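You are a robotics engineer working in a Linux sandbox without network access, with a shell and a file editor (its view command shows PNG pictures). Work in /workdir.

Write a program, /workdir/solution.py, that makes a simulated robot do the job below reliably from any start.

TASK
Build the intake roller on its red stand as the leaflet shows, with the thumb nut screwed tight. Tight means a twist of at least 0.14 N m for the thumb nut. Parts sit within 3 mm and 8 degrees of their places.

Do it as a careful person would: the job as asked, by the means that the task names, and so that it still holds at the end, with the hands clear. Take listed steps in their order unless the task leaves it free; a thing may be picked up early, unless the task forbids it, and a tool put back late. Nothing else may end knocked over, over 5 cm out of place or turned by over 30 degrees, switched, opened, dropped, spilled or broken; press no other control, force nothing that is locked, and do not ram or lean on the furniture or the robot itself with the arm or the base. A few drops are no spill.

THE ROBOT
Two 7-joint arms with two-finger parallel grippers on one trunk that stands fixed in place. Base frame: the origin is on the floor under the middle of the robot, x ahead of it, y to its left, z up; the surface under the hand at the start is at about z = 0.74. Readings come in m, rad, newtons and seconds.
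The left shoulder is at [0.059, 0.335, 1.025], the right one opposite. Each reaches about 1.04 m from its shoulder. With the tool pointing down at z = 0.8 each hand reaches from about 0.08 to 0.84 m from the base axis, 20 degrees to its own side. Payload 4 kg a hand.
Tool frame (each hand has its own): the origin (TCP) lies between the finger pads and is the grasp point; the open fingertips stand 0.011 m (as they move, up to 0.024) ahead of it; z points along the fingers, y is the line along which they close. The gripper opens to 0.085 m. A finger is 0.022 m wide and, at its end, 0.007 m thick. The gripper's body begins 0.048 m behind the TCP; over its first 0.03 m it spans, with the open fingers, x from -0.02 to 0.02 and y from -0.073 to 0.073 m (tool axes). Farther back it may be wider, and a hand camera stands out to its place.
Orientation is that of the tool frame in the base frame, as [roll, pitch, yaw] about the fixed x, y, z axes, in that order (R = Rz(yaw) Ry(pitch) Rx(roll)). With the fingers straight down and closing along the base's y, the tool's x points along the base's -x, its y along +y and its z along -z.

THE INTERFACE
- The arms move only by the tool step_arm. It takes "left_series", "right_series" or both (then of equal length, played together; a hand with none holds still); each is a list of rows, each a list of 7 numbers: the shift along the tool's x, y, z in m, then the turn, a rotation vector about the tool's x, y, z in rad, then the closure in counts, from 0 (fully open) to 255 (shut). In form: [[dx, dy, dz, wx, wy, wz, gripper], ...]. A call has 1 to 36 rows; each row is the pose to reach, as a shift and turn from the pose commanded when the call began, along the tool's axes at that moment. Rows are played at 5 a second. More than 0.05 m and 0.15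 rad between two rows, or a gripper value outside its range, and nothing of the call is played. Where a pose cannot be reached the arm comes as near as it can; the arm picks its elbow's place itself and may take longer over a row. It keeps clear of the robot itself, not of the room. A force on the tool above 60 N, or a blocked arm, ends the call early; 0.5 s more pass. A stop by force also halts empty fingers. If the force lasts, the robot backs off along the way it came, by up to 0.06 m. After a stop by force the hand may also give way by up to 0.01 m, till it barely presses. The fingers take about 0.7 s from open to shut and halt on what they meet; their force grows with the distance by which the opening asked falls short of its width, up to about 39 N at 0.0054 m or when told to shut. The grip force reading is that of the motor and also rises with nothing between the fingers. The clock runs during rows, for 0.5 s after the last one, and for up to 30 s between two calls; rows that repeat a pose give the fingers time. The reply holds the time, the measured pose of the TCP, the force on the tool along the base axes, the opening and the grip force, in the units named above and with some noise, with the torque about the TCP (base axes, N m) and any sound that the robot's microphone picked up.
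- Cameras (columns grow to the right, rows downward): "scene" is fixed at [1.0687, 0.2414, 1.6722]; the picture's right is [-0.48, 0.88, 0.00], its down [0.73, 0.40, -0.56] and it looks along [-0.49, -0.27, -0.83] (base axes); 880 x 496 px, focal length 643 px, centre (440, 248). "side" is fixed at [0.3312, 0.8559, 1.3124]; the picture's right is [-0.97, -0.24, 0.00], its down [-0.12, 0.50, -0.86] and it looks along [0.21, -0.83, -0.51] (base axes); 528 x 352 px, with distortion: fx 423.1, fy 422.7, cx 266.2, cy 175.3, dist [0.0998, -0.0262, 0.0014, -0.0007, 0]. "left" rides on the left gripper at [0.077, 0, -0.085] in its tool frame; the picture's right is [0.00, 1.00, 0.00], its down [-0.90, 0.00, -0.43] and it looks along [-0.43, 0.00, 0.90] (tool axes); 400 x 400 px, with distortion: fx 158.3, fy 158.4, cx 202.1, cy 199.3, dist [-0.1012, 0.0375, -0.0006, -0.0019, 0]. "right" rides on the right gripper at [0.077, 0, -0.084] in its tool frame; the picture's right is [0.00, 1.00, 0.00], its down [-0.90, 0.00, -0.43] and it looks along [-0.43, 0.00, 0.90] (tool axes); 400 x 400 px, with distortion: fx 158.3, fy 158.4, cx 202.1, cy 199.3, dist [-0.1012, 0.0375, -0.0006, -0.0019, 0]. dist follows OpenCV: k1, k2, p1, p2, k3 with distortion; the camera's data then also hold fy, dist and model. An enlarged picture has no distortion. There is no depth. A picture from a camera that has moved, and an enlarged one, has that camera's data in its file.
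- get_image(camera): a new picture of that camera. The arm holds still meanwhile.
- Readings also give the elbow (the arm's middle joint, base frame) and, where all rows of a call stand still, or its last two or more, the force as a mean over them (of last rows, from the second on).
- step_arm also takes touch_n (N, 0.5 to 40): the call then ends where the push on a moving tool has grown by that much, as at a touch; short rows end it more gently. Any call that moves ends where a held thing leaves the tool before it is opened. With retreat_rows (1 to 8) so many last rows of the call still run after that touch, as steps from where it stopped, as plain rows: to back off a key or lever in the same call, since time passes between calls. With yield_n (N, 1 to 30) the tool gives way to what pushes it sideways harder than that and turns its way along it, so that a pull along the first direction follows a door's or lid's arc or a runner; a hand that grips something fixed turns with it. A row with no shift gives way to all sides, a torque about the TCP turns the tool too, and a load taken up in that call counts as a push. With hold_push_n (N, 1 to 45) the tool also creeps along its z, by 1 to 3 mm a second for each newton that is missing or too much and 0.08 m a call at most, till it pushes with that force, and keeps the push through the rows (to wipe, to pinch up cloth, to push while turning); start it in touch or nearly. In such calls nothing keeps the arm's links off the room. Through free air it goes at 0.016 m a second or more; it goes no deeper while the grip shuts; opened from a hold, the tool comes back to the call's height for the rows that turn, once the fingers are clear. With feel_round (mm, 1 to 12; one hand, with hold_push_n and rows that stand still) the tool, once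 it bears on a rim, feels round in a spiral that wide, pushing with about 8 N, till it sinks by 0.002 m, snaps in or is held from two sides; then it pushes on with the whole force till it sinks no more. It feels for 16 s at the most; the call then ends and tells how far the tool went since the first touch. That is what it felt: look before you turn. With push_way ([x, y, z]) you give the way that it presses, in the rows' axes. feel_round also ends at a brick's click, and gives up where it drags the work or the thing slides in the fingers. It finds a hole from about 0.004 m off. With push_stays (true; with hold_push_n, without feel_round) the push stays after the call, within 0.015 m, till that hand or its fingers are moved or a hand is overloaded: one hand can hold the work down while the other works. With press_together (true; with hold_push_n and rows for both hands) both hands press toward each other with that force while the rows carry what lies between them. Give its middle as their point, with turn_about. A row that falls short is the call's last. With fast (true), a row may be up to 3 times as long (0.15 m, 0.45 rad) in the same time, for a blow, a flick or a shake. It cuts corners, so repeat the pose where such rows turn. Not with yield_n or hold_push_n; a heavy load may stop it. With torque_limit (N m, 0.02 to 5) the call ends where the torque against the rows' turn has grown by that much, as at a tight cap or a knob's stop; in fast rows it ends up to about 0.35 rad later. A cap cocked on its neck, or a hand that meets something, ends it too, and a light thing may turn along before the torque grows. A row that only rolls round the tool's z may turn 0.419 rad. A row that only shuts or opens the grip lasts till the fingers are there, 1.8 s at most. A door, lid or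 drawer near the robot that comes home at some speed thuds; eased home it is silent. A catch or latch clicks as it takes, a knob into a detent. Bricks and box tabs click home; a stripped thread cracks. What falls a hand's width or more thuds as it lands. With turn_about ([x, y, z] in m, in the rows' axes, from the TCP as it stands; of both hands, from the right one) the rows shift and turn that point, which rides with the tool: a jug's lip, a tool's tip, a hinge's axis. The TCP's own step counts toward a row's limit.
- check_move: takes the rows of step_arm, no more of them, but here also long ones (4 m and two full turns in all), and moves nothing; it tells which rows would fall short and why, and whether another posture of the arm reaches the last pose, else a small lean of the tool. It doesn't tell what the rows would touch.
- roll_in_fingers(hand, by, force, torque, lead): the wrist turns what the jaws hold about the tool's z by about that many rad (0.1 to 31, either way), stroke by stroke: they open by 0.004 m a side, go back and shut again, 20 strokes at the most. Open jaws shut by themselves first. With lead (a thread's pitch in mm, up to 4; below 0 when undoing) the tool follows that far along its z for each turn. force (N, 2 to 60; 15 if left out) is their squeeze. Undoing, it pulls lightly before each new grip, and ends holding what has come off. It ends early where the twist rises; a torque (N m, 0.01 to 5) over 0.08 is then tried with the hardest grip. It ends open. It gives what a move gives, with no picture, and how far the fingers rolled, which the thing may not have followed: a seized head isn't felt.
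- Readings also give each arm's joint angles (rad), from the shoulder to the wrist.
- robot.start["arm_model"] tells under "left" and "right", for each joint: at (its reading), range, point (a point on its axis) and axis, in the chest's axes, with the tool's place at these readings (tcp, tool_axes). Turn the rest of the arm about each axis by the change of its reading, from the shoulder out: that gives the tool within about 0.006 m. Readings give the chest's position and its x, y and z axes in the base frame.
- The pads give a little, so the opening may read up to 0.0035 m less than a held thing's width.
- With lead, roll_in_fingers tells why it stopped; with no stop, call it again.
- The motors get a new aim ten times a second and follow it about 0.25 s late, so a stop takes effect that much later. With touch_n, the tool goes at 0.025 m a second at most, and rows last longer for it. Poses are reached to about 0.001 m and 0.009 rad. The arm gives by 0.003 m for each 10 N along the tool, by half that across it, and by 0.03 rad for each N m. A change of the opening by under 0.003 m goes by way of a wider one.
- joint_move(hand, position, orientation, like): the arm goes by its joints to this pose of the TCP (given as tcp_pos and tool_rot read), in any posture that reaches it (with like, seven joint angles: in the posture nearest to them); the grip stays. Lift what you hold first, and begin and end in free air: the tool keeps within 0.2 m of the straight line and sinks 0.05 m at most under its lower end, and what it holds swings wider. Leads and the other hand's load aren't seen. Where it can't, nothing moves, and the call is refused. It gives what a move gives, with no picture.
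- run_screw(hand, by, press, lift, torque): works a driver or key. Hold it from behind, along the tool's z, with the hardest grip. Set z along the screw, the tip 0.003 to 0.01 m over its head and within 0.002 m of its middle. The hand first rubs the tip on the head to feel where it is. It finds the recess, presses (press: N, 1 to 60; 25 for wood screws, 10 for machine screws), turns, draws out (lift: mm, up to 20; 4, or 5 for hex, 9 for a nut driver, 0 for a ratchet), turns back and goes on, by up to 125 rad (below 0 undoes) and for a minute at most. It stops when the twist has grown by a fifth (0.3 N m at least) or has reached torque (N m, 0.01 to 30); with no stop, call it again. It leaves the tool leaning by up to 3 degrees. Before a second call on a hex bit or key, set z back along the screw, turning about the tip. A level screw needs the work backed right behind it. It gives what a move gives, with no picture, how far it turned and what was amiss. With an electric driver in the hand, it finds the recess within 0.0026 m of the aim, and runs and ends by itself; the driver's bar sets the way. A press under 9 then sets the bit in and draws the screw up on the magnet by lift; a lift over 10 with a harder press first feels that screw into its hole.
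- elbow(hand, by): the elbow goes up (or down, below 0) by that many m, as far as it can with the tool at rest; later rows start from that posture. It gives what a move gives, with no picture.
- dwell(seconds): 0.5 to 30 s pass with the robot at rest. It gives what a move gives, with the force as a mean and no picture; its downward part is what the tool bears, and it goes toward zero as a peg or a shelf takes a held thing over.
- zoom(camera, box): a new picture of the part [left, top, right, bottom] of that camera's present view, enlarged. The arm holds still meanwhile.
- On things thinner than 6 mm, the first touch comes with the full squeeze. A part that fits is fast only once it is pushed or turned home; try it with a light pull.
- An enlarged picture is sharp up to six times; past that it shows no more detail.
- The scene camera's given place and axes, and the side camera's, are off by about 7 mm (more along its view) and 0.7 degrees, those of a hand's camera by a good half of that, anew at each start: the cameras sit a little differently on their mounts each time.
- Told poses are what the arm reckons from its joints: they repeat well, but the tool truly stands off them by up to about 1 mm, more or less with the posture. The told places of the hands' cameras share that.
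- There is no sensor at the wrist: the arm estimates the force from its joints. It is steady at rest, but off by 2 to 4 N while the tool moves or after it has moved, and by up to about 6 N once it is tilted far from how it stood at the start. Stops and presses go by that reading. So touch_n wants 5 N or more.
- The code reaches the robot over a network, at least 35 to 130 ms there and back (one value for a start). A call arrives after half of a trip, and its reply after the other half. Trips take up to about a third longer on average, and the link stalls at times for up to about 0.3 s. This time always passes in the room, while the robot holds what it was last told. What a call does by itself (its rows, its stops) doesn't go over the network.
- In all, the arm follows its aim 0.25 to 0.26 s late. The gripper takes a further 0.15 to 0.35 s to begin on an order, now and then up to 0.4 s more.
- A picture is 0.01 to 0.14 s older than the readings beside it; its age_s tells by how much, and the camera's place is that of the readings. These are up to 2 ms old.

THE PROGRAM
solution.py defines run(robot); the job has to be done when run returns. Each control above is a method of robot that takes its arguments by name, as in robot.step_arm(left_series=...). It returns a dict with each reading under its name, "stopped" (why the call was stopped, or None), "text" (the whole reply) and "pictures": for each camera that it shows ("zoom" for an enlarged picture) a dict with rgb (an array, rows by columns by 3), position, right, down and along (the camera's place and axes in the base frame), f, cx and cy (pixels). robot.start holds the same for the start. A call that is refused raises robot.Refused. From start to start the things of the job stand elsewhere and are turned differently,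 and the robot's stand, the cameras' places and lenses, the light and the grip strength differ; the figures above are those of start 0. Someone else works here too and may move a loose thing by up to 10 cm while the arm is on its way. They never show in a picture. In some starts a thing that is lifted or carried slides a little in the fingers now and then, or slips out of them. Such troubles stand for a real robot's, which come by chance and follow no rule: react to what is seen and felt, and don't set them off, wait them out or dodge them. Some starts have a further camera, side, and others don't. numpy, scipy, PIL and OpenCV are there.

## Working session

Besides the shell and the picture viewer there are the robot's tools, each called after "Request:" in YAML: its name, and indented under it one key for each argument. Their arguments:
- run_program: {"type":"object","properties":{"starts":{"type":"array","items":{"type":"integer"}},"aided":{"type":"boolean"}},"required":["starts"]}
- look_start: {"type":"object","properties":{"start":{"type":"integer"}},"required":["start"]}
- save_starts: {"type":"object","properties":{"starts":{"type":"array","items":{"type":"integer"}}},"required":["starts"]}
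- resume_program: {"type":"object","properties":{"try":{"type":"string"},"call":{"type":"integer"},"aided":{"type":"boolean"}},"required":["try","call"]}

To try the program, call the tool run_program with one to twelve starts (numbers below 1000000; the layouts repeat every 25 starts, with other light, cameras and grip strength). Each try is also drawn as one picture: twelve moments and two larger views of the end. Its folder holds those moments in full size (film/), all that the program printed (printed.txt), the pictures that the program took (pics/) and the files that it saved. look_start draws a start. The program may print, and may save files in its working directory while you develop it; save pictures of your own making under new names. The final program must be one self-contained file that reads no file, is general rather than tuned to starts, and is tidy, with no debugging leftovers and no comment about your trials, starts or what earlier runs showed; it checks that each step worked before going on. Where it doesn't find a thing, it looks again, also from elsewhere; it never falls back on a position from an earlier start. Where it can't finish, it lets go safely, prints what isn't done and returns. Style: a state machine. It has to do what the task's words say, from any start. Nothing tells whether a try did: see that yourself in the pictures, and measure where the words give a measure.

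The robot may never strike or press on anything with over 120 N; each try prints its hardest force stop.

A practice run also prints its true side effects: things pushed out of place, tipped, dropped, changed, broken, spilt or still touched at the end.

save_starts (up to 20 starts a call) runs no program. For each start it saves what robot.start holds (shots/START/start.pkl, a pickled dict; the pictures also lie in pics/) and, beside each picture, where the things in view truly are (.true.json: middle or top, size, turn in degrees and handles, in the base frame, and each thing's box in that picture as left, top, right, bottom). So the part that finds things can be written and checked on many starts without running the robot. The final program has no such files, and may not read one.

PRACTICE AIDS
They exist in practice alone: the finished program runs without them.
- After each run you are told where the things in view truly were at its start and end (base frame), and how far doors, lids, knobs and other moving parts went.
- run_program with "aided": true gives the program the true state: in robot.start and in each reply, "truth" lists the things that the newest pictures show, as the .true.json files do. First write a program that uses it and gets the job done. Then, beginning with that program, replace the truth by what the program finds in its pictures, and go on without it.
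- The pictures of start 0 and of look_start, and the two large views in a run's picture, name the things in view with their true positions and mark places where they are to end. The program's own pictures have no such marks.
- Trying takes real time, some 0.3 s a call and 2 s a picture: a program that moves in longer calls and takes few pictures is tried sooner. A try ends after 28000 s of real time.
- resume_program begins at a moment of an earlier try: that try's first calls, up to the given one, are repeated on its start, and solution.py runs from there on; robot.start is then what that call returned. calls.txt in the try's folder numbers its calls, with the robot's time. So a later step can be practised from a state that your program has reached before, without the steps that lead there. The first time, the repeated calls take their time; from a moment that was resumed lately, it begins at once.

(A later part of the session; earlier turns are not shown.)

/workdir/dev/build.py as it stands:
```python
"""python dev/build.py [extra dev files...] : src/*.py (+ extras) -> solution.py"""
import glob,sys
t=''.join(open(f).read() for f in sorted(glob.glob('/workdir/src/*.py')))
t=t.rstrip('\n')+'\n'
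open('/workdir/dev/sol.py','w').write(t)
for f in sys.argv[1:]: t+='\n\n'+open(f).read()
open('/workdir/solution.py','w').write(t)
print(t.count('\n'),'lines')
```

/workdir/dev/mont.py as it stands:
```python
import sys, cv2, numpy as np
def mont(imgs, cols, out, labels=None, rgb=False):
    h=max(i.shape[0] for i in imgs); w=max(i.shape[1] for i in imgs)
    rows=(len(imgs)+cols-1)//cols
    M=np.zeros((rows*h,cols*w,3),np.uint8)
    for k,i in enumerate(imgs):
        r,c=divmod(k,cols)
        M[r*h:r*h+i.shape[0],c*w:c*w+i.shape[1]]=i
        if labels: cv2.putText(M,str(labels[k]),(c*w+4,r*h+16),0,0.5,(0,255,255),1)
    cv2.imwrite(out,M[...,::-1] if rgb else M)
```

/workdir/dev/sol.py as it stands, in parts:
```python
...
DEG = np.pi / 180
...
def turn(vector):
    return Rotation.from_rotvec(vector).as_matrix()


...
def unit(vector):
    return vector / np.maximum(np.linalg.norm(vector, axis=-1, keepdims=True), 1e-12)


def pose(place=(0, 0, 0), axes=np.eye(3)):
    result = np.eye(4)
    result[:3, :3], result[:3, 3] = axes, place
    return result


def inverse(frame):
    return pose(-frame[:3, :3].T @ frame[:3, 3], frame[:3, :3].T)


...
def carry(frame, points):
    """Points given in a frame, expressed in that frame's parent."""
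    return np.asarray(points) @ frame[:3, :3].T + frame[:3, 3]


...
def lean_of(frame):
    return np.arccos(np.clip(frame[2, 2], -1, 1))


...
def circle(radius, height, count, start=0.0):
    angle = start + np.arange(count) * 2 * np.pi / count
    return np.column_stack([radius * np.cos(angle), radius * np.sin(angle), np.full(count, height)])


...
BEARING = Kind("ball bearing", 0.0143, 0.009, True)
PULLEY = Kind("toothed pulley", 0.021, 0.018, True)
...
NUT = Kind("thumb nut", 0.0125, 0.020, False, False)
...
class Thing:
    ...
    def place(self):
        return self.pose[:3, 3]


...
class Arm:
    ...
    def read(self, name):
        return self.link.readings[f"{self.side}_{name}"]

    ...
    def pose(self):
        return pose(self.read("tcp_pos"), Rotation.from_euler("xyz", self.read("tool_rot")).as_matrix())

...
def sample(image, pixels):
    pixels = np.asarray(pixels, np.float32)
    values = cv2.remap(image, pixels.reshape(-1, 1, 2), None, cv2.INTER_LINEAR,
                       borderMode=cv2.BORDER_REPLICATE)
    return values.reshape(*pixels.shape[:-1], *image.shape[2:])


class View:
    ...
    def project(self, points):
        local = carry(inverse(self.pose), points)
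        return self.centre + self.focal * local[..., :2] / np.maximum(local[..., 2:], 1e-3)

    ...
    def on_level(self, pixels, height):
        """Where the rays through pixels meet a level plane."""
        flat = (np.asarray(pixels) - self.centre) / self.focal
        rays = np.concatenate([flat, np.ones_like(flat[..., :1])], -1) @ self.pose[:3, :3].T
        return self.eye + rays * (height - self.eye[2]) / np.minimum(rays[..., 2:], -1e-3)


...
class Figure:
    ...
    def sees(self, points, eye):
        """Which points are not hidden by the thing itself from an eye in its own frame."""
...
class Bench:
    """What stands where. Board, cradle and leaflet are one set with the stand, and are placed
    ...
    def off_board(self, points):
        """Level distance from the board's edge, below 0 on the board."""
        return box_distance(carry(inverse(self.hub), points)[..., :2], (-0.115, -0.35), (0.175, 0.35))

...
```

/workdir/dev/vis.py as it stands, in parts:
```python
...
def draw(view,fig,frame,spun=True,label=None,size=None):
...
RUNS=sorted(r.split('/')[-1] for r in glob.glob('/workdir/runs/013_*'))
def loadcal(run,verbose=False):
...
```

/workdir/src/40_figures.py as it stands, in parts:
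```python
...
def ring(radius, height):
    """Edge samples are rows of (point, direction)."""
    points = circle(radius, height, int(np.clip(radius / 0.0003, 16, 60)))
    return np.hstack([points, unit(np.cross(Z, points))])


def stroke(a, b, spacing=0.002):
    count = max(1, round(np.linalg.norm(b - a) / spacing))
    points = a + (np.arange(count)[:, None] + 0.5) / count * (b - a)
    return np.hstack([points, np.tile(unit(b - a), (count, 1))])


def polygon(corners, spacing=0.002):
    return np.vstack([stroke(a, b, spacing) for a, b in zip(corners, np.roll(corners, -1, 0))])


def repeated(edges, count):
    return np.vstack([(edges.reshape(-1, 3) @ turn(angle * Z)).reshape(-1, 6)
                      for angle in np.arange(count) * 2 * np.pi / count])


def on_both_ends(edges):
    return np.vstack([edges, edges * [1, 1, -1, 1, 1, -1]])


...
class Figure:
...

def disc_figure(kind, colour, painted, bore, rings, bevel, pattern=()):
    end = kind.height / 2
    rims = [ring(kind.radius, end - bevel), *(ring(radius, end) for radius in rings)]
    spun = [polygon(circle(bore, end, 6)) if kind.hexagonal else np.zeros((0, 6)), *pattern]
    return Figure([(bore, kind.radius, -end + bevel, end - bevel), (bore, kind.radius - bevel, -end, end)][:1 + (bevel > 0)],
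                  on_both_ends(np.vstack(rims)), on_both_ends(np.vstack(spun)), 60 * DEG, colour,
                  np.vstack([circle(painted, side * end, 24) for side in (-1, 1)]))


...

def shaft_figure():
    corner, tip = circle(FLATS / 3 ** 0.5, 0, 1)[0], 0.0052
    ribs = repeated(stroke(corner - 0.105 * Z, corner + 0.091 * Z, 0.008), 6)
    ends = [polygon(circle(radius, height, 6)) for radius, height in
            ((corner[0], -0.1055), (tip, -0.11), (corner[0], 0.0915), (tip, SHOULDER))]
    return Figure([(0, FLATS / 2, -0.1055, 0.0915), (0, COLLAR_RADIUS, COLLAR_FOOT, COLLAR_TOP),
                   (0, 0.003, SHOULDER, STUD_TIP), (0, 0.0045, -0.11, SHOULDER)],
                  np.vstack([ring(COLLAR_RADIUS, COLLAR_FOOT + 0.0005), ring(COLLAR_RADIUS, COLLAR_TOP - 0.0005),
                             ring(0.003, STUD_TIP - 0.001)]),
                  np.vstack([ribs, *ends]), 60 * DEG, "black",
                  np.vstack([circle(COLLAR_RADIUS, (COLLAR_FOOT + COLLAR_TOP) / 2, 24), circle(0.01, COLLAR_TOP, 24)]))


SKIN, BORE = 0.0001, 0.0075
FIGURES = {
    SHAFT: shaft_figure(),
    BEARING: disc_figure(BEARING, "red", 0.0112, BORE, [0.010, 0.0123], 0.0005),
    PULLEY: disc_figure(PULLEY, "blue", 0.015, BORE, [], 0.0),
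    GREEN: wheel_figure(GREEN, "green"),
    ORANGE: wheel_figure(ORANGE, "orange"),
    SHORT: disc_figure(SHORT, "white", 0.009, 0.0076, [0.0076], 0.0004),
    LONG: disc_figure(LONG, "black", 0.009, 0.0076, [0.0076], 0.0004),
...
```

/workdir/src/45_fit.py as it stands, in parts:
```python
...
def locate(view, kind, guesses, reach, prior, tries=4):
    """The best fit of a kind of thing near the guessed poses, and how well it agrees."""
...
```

View /workdir/dev/m1.png

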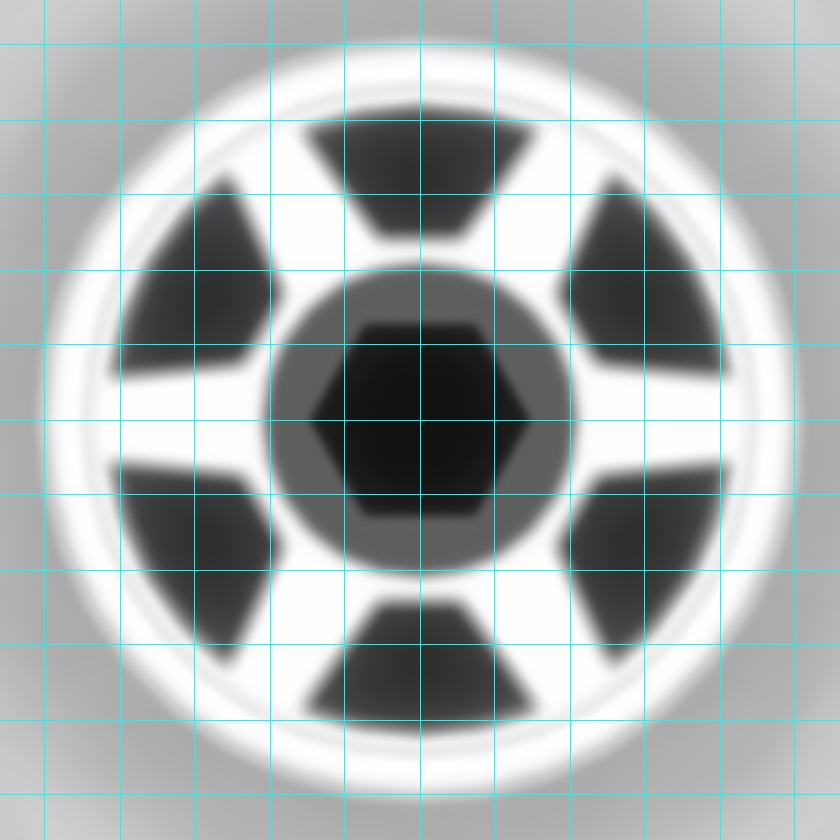

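```bash
cd /workdir && python - <<'E'
p='src/40_figures.py'
t=open(p).read()
a=t.index('def disc_figure'); b=t.index('def shaft_figure')
t=t[:a]+'''def disc_figure(kind, colour, painted, rings, bevel, pattern=()):
    end = kind.height / 2
    rims = [ring(kind.radius, end - bevel), *(ring(radius, end - sunk) for radius, sunk in rings)]
    spun = [polygon(circle(BORE, end, 6)) if kind.hexagonal else np.zeros((0, 6)), *pattern]
    return Figure([(BORE, kind.radius, bevel - end, end - bevel)], on_both_ends(np.vstack(rims)),
                  on_both_ends(np.vstack(spun)), 60 * DEG, colour,
                  np.vstack([circle(painted, side * end, 24) for side in (-1, 1)]))


def wheel_figure(kind, colour):
    window = [(-2.9, 12.1), (2.9, 12.1), (7.85, 19.4), (2.7, 20.95), (-2.7, 20.95), (-7.85, 19.4)]
    window = polygon(np.array([(x, y, 10) for x, y in window]) / 1000, 0.004)
    return disc_figure(kind, colour, 0.0235, [(0.0104, 0)], 0.0008, [repeated(window, 6)])


def nut_figure():
    lobe = [circle(radius, 0, 1, angle * DEG)[0]
            for angle, radius in ((-15, 0.0113), (-4, 0.0129), (4, 0.0129), (15, 0.0113))]
    outline = repeated(np.vstack([stroke(a, b) for a, b in zip(lobe, lobe[1:])]), 12)
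    return Figure([(0.0032, 0.0118, -0.004, 0.01), (0.0032, 0.0075, -0.01, -0.004)],
                  np.vstack([ring(0.0032, 0.01), ring(0.0032, -0.01), ring(0.0075, -0.0095)]),
                  np.vstack([outline + [0, 0, height, 0, 0, 0] for height in (-0.004, 0.01)]), 30 * DEG, "yellow",
                  np.vstack([circle(0.008, 0.01, 24), circle(0.012, 0.003, 24), circle(0.01, -0.004, 24)]))


'''+t[b:]
t=t.replace('''disc_figure(BEARING, "red", 0.0112, BORE, [0.010, 0.0123], 0.0005)''','''disc_figure(BEARING, "red", 0.0105, [(0.00935, 0), (0.0123, 0)], 0.0007)''')
t=t.replace('''disc_figure(PULLEY, "blue", 0.015, BORE, [], 0.0)''','''disc_figure(PULLEY, "blue", 0.015, [], 0.0002)''')
t=t.replace('''0.009, 0.0076, [0.0076], 0.0004)''','''0.009, [(0.00755, 0.0006)], 0.0005)''')
t=t.replace("SKIN, BORE = 0.0001, 0.0075","SKIN, BORE = 0.0001, 0.00745")
open(p,'w').write(t)
p='src/45_fit.py'
t=open(p).read()
t+='''def resting_poses(kind, place, levels):
    """The ways in which a part may lie at a place."""
    leans = [(0, 1), (14, 6), (28, 10), (90, 12)] + [(90, -12), (180, 1)] * (not kind.reversible)
    poses = []
    for (lean, count), level in itertools.product(leans, levels):
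        height = kind.radius * np.sin(lean * DEG) + kind.height / 2 * abs(np.cos(lean * DEG))
        for bearing in np.arange(abs(count)) * (np.pi if lean == 90 else 2 * np.pi) / abs(count) + np.pi * (count < 0):
            for twist in (0, 10, 20) if kind is NUT and lean != 90 else (0,):
                axes = turn(bearing * Z) @ turn(lean * DEG * Y) @ turn((twist * DEG - bearing * (lean != 90)) * Z)
                poses.append(pose((*place[:2], level + height), axes))
    return poses


'''
open(p,'w').write(t)
E
python dev/build.py; cat > /tmp/w/t6.py <<'E'
import sys; sys.path.insert(0,'/workdir/dev')
from vis import *
rows={};ims=[]
for run in RUNS:
    d,T,arms,hub=loadcal(run)
    for x in d:
        if x['tag']!='part': continue
        k=x['kind']; v=x['view']; c=np.array(x['info']['centre'])
        if x['info']['tilt']<1: c[2]=(0.749 if c[2]-k.height/2>0.745 else 0.74)+k.height/2
        t=time.time()
        sc,f=locate(v,k,resting_poses(k,c+[0.003,-0.003,0],(0.74,0.749)),0.014,lambda T:[])
        yaw=np.degrees(np.arctan2(f[1,0],f[0,0])); per=FIGURES[k].period/DEG
        ray=unit(c-v.eye); e=f[:3,3]-c
        rows.setdefault(k.name,[]).append('%s %.2f depth %5.1f across %.1f tilt %5.1f (%d) yaw err %5.1f  %.2fs'%(run[9:].rjust(2),sc,1000*e@ray,1000*np.linalg.norm(e-ray*(e@ray)),lean_of(f)/DEG,x['info']['tilt'],((yaw-x['info']['yaw']+per/2)%per-per/2)*k.hexagonal,time.time()-t))
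        if x['info']['tilt']>1 or abs(e@ray)>0.004: ims.append(draw(v,FIGURES[k],f,size=300,label='%s %.2f'%(run[9:],sc)))
for k,r in rows.items(): print(k); print('\n'.join('   '+s for s in r))
mont(ims,6,'/workdir/dev/m1.png',rgb=True)
E
python /tmp/w/t6.py
```

```text
835 lines
ball bearing
   12 0.71 depth   0.6 across 0.3 tilt   1.6 (0) yaw err   0.1  0.18s
   12 0.80 depth   1.4 across 0.2 tilt   0.7 (0) yaw err   0.1  0.18s
   14 0.63 depth   5.9 across 1.2 tilt   2.8 (0) yaw err   3.5  0.18s
   14 0.65 depth   0.3 across 1.3 tilt   9.3 (0) yaw err  -1.0  0.18s
   15 0.67 depth   6.6 across 0.5 tilt   0.7 (0) yaw err  -2.1  0.18s
   15 0.63 depth   0.4 across 1.4 tilt  12.5 (0) yaw err   0.2  0.18s
   16 0.57 depth   3.2 across 1.2 tilt  29.1 (36) yaw err  15.4  0.18s
   16 0.67 depth   9.6 across 1.9 tilt  11.9 (36) yaw err   1.4  0.17s
    2 0.76 depth  -1.2 across 0.6 tilt  28.0 (28) yaw err   0.1  0.18s
    2 0.80 depth   1.9 across 1.2 tilt  27.2 (28) yaw err   0.5  0.17s
    8 0.62 depth   3.7 across 1.5 tilt  10.3 (0) yaw err  -2.1  0.18s
    8 0.80 depth   1.5 across 0.7 tilt  28.0 (28) yaw err  -6.6  0.18s
    8 0.75 depth   1.5 across 0.7 tilt  28.3 (28) yaw err  -6.7  0.18s
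green wheel
   12 0.83 depth   2.0 across 0.1 tilt   0.6 (0) yaw err   0.2  0.19s
   12 0.84 depth   2.6 across 0.2 tilt   0.3 (0) yaw err  -0.4  0.19s
   14 0.83 depth   2.9 across 1.3 tilt   0.4 (0) yaw err  -0.4  0.19s
   14 0.85 depth   3.1 across 0.2 tilt   0.3 (0) yaw err  -0.5  0.19s
   15 0.82 depth   1.9 across 0.3 tilt   0.2 (0) yaw err   0.0  0.19s
   15 0.83 depth   1.3 across 1.3 tilt   1.2 (0) yaw err  -0.3  0.18s
   16 0.80 depth   2.2 across 0.6 tilt  13.0 (13) yaw err  -0.5  0.19s
   16 0.80 depth   2.2 across 0.7 tilt  12.4 (13) yaw err  -0.6  0.17s
    2 0.82 depth   2.2 across 0.8 tilt   0.5 (0) yaw err   0.5  0.19s
    2 0.85 depth   1.7 across 0.7 tilt   0.5 (0) yaw err  -0.1  0.19s
    8 0.82 depth   2.4 across 0.5 tilt   0.4 (0) yaw err   0.1  0.18s
    8 0.80 depth   1.9 across 0.5 tilt  13.2 (14) yaw err  -0.7  0.19s
    8 0.81 depth   2.5 across 0.4 tilt  13.1 (14) yaw err  -0.5  0.18s
long spacer
   12 0.86 depth  -0.1 across 0.3 tilt   0.8 (0) yaw err  -0.0  0.10s
   14 0.78 depth  -0.9 across 2.0 tilt  89.6 (90) yaw err   0.0  0.10s
   14 0.67 depth  -1.4 across 1.5 tilt  91.5 (90) yaw err   0.0  0.09s
    8 0.85 depth   0.2 across 0.8 tilt   0.5 (0) yaw err  -0.0  0.09s
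orange wheel
   12 0.83 depth   2.1 across 0.3 tilt   0.6 (0) yaw err   0.4  0.19s
   12 0.85 depth   2.5 across 0.6 tilt   0.2 (0) yaw err  -0.2  0.19s
   14 0.22 depth  -8.2 across 7.3 tilt  90.9 (0) yaw err   8.0  0.19s
   14 0.86 depth   2.7 across 0.6 tilt   0.3 (0) yaw err   0.1  0.18s
   15 0.81 depth   5.1 across 5.9 tilt   0.3 (0) yaw err  -0.5  0.19s
   15 0.84 depth   1.1 across 0.9 tilt   1.0 (0) yaw err  -0.2  0.19s
   16 0.83 depth   2.8 across 0.4 tilt   0.3 (0) yaw err  -0.1  0.19s
   16 0.82 depth   2.4 across 0.2 tilt  11.8 (12) yaw err   0.2  0.18s
   16 0.82 depth   2.3 across 0.5 tilt  11.8 (12) yaw err   0.4  0.17s
    2 0.83 depth   2.0 across 0.7 tilt   0.7 (0) yaw err   0.8  0.19s
    2 0.76 depth   1.1 across 0.6 tilt  17.6 (20) yaw err   3.8  0.18s
    2 0.64 depth   1.1 across 0.4 tilt  17.2 (20) yaw err   3.2  0.18s
    8 0.82 depth   2.2 across 0.7 tilt   0.5 (0) yaw err  -0.0  0.19s
    8 0.84 depth   2.3 across 0.8 tilt   0.3 (0) yaw err  -0.0  0.19s
short spacer
   12 0.77 depth  -1.3 across 0.7 tilt  89.4 (90) yaw err  -0.0  0.09s
   12 0.80 depth  -3.0 across 1.2 tilt  90.4 (90) yaw err   0.0  0.09s
   12 0.84 depth  -1.4 across 0.4 tilt   0.6 (0) yaw err  -0.0  0.09s
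   14 0.86 depth   0.6 across 0.7 tilt   0.4 (0) yaw err  -0.0  0.09s
   14 0.84 depth   0.0 across 0.3 tilt   0.4 (0) yaw err   0.0  0.09s
   15 0.72 depth  -1.3 across 0.8 tilt  91.1 (90) yaw err   0.0  0.09s
   15 0.66 depth  -3.3 across 0.5 tilt  90.3 (90) yaw err  -0.0  0.09s
   15 0.88 depth  -0.9 across 0.1 tilt   0.2 (0) yaw err  -0.0  0.09s
   16 0.83 depth  -0.7 across 0.5 tilt   0.5 (0) yaw err  -0.0  0.09s
    2 0.87 depth  -0.5 across 0.4 tilt   0.8 (0) yaw err   0.0  0.09s
    2 0.83 depth  -1.7 across 1.0 tilt   0.3 (0) yaw err   0.0  0.09s
    8 0.88 depth  -0.6 across 0.8 tilt   0.6 (0) yaw err  -0.0  0.09s
    8 0.86 depth  -0.8 across 0.3 tilt   0.3 (0) yaw err   0.0  0.09s
thumb nut
   12 0.82 depth   2.4 across 0.3 tilt   0.4 (0) yaw err   0.0  0.21s
   14 0.80 depth   1.2 across 0.5 tilt   0.6 (0) yaw err  -0.0  0.21s
   15 0.77 depth  -1.7 across 1.0 tilt  90.0 (90) yaw err  -0.0  0.20s
   15 0.66 depth  -1.5 across 0.5 tilt  90.1 (90) yaw err   0.0  0.21s
   16 0.73 depth   0.9 across 0.4 tilt   0.9 (0) yaw err   0.0  0.21s
    2 0.73 depth   0.6 across 0.5 tilt   0.4 (0) yaw err   0.0  0.21s
    8 0.83 depth   1.2 across 0.2 tilt   0.4 (0) yaw err   0.0  0.20s
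toothed pulley
   12 0.84 depth  -0.1 across 0.3 tilt   1.3 (0) yaw err  -0.5  0.15s
   14 0.85 depth  -0.4 across 0.3 tilt   0.8 (0) yaw err  -0.2  0.14s
   15 0.84 depth  -1.4 across 0.8 tilt   0.4 (0) yaw err  -0.0  0.15s
   16 0.86 depth  -0.2 across 0.5 tilt   0.5 (0) yaw err   0.4  0.15s
    2 0.84 depth  -1.5 across 0.6 tilt   0.6 (0) yaw err  -0.3  0.14s
    8 0.84 depth  -0.9 across 0.6 tilt   1.0 (0) yaw err  -0.2  0.15s
```

View /workdir/dev/m1.png

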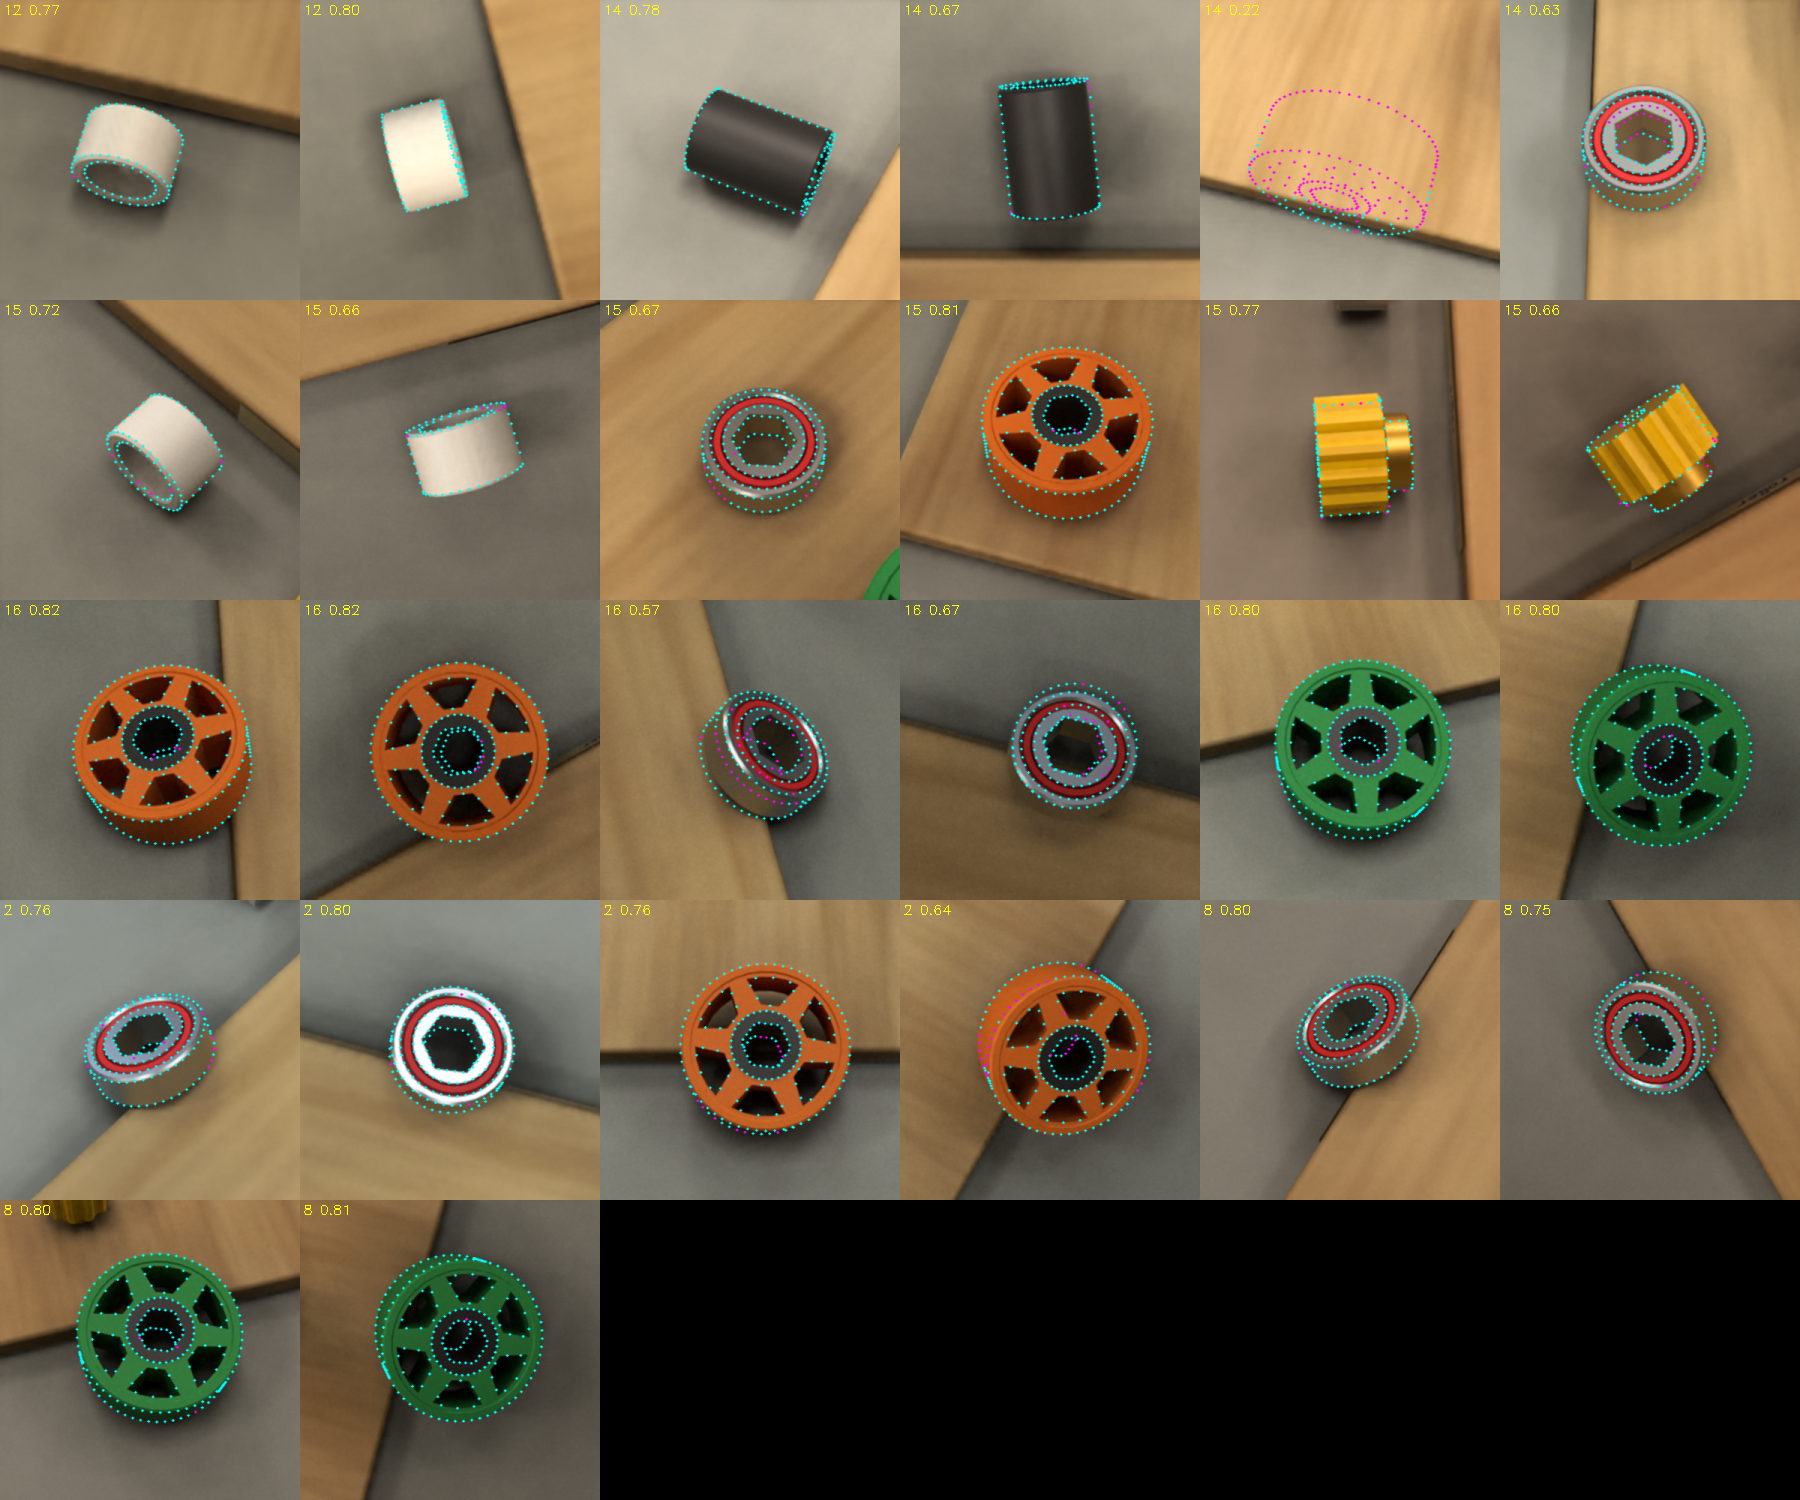

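```bash
cd /workdir && cat > /tmp/w/t7.py <<'E'
import sys; sys.path.insert(0,'/workdir/dev')
from vis import *
np.set_printoptions(precision=2)
def lc(rgb):
    l=np.log(np.asarray(rgb)+8); return np.stack([l[...,0]-l[...,1],l[...,2]-l[...,1],l.mean(-1)],-1)
rows={}
for run in RUNS:
    d,T,arms,hub=loadcal(run); B=Bench(hub); grey={}
    for side in arms:
        tb=[];wd=[];med=[]
        for x in d:
            if x['tag']=='survey' and x['side']==side:
                v=x['view']; px=np.stack(np.meshgrid(np.arange(5,395,6),np.arange(5,300,6)),-1).reshape(-1,2)
                P=v.on_level(px,0.745); c=lc(sample(v.rgb,px)); ob=B.off_board(P)
                m=(ob>0.02)&(abs(P[:,1]-hub[1,3])<0.55)&(P[:,0]<hub[0,3]+0.18); tb.append(c[m]); wd.append(c[ob<-0.01])
                if m.sum()>50: med.append(np.median(c[m],0))
        grey[side]=np.median(np.vstack(tb),0); w=np.vstack(wd)-grey[side]
        print(run,side,'grey',grey[side],'tiles lum',np.array(med)[:,2],'spread',np.percentile(np.vstack(tb)-grey[side],[2,98],axis=0).ravel(),'wood',np.percentile(w,[10,50,90],axis=0).T.ravel())
    for x in d:
        v=x['view']
        if x['tag']=='hub': rows.setdefault('stand',[]).append(np.median(lc(sample(v.rgb,v.project(carry(hub,circle(0.028,-0.011,24))))),0)-grey[x['side']])
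        if x['tag']!='part': continue
        k=x['kind']; c=np.array(x['info']['centre'])
        sc,f=locate(v,k,resting_poses(k,c,(0.74,0.749)),0.014,lambda T:[])
        if sc<0.66: continue
        F=FIGURES[k]; P=F.painted[F.sees(F.painted,carry(inverse(f),v.eye))]
        rows.setdefault(k.name,[]).append(np.median(lc(sample(v.rgb,v.project(carry(f,P)))),0)-grey[x['side']])
for k,r in rows.items(): r=np.array(r); print(k.ljust(15),'min',r.min(0),'med',np.median(r,0),'max',r.max(0))
E
python /tmp/w/t7.py
```

```text
013_start12 left grey [ 0.05 -0.13  5.04] tiles lum [5.02 5.06 4.99 4.85] spread [-0.01 -0.01 -0.95  0.02  0.01  0.05] wood [ 0.17  0.18  0.2  -0.32 -0.29 -0.27 -0.39 -0.03  0.06]
013_start12 right grey [-0.01 -0.13  4.78] tiles lum [4.79 4.79 4.73] spread [-0.01 -0.28 -0.25  0.48  0.01  0.07] wood [ 0.05  0.17  0.22 -0.3  -0.27 -0.01 -0.4   0.06  0.15]
013_start14 left grey [ 0.05 -0.11  5.22] tiles lum [5.09 5.26 5.13] spread [-0.02 -0.02 -0.22  0.02  0.01  0.17] wood [ 0.16  0.17  0.19 -0.31 -0.28 -0.24 -0.49 -0.12 -0.04]
013_start14 right grey [ 0.02 -0.09  5.03] tiles lum [5.07 5.02 4.99] spread [-0.36 -0.49 -0.57  0.4   0.02  0.08] wood [ 0.14  0.18  0.23 -0.31 -0.27 -0.02 -0.4   0.05  0.17]
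013_start15 left grey [ 0.05 -0.12  4.95] tiles lum [4.9  4.99 4.88] spread [-0.01 -0.01 -0.13  0.01  0.01  0.07] wood [ 0.17  0.19  0.22 -0.32 -0.29 -0.21 -0.5  -0.05  0.04]
013_start15 right grey [ 0.14 -0.16  4.88] tiles lum [4.88 4.89 4.7 ] spread [-0.46 -0.13 -0.49  0.01  0.16  0.07] wood [ 0.16  0.17  0.42 -0.31 -0.28 -0.02 -0.48  0.04  0.14]
013_start16 left grey [ 0.03 -0.09  4.9 ] tiles lum [4.86 4.91 4.95] spread [-0.03 -0.05 -0.13  0.05  0.02  0.12] wood [ 0.15  0.18  0.21 -0.3  -0.27 -0.11 -0.43 -0.04  0.07]
013_start16 right grey [ 0.01 -0.1   4.83] tiles lum [4.87 4.82 4.8 ] spread [-0.02 -0.18 -0.36  0.02  0.02  0.09] wood [ 0.16  0.18  0.23 -0.3  -0.28 -0.02 -0.31  0.07  0.2 ]
013_start2 left grey [-0.03 -0.05  5.01] tiles lum [4.98 5.04 4.83] spread [-0.1  -0.08 -0.38  0.01  0.01  0.08] wood [ 0.14  0.18  0.41 -0.31 -0.28 -0.02 -0.45 -0.04  0.08]
013_start2 right grey [-0.   -0.08  4.88] tiles lum [4.84 4.91 4.88 4.82] spread [-0.03 -0.02 -1.01  0.02  0.1   0.08] wood [ 0.17  0.18  0.21 -0.32 -0.28 -0.25 -0.2   0.03  0.13]
013_start8 left grey [ 0.07 -0.12  4.72] tiles lum [4.72 4.73 4.68] spread [-0.01 -0.01 -0.08  0.01  0.01  0.05] wood [ 0.14  0.19  0.22 -0.32 -0.29 -0.07 -0.45 -0.01  0.07]
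013_start8 right grey [ 0.06 -0.11  4.74] tiles lum [4.77 4.72 4.8  4.71] spread [-0.28 -0.02 -1.    0.03  0.42  0.1 ] wood [ 0.16  0.19  0.22 -0.32 -0.29 -0.27 -0.26  0.06  0.16]
stand           min [ 0.37 -0.05 -0.95] med [ 0.4  -0.02 -0.66] max [ 0.47  0.   -0.37]
ball bearing    min [ 1.19  0.03 -0.76] med [ 1.26  0.05 -0.52] max [ 1.31  0.09 -0.42]
green wheel     min [-0.93 -0.58 -0.62] med [-0.84 -0.55 -0.4 ] max [-0.8  -0.51 -0.26]
long spacer     min [-0.    0.   -0.86] med [ 0.01  0.02 -0.74] max [ 0.03  0.04 -0.55]
orange wheel    min [ 0.5  -0.83 -0.38] med [ 0.65 -0.75 -0.25] max [ 0.69 -0.62 -0.04]
short spacer    min [-0.05 -0.02 -0.38] med [0.01 0.02 0.48] max [0.04 0.07 0.65]
thumb nut       min [ 0.09 -1.24 -0.32] med [ 0.15 -1.09  0.13] max [ 0.17 -0.64  0.16]
toothed pulley  min [-0.46  0.66 -0.36] med [-0.45  0.68 -0.2 ] max [-0.44  0.69 -0.14]
```

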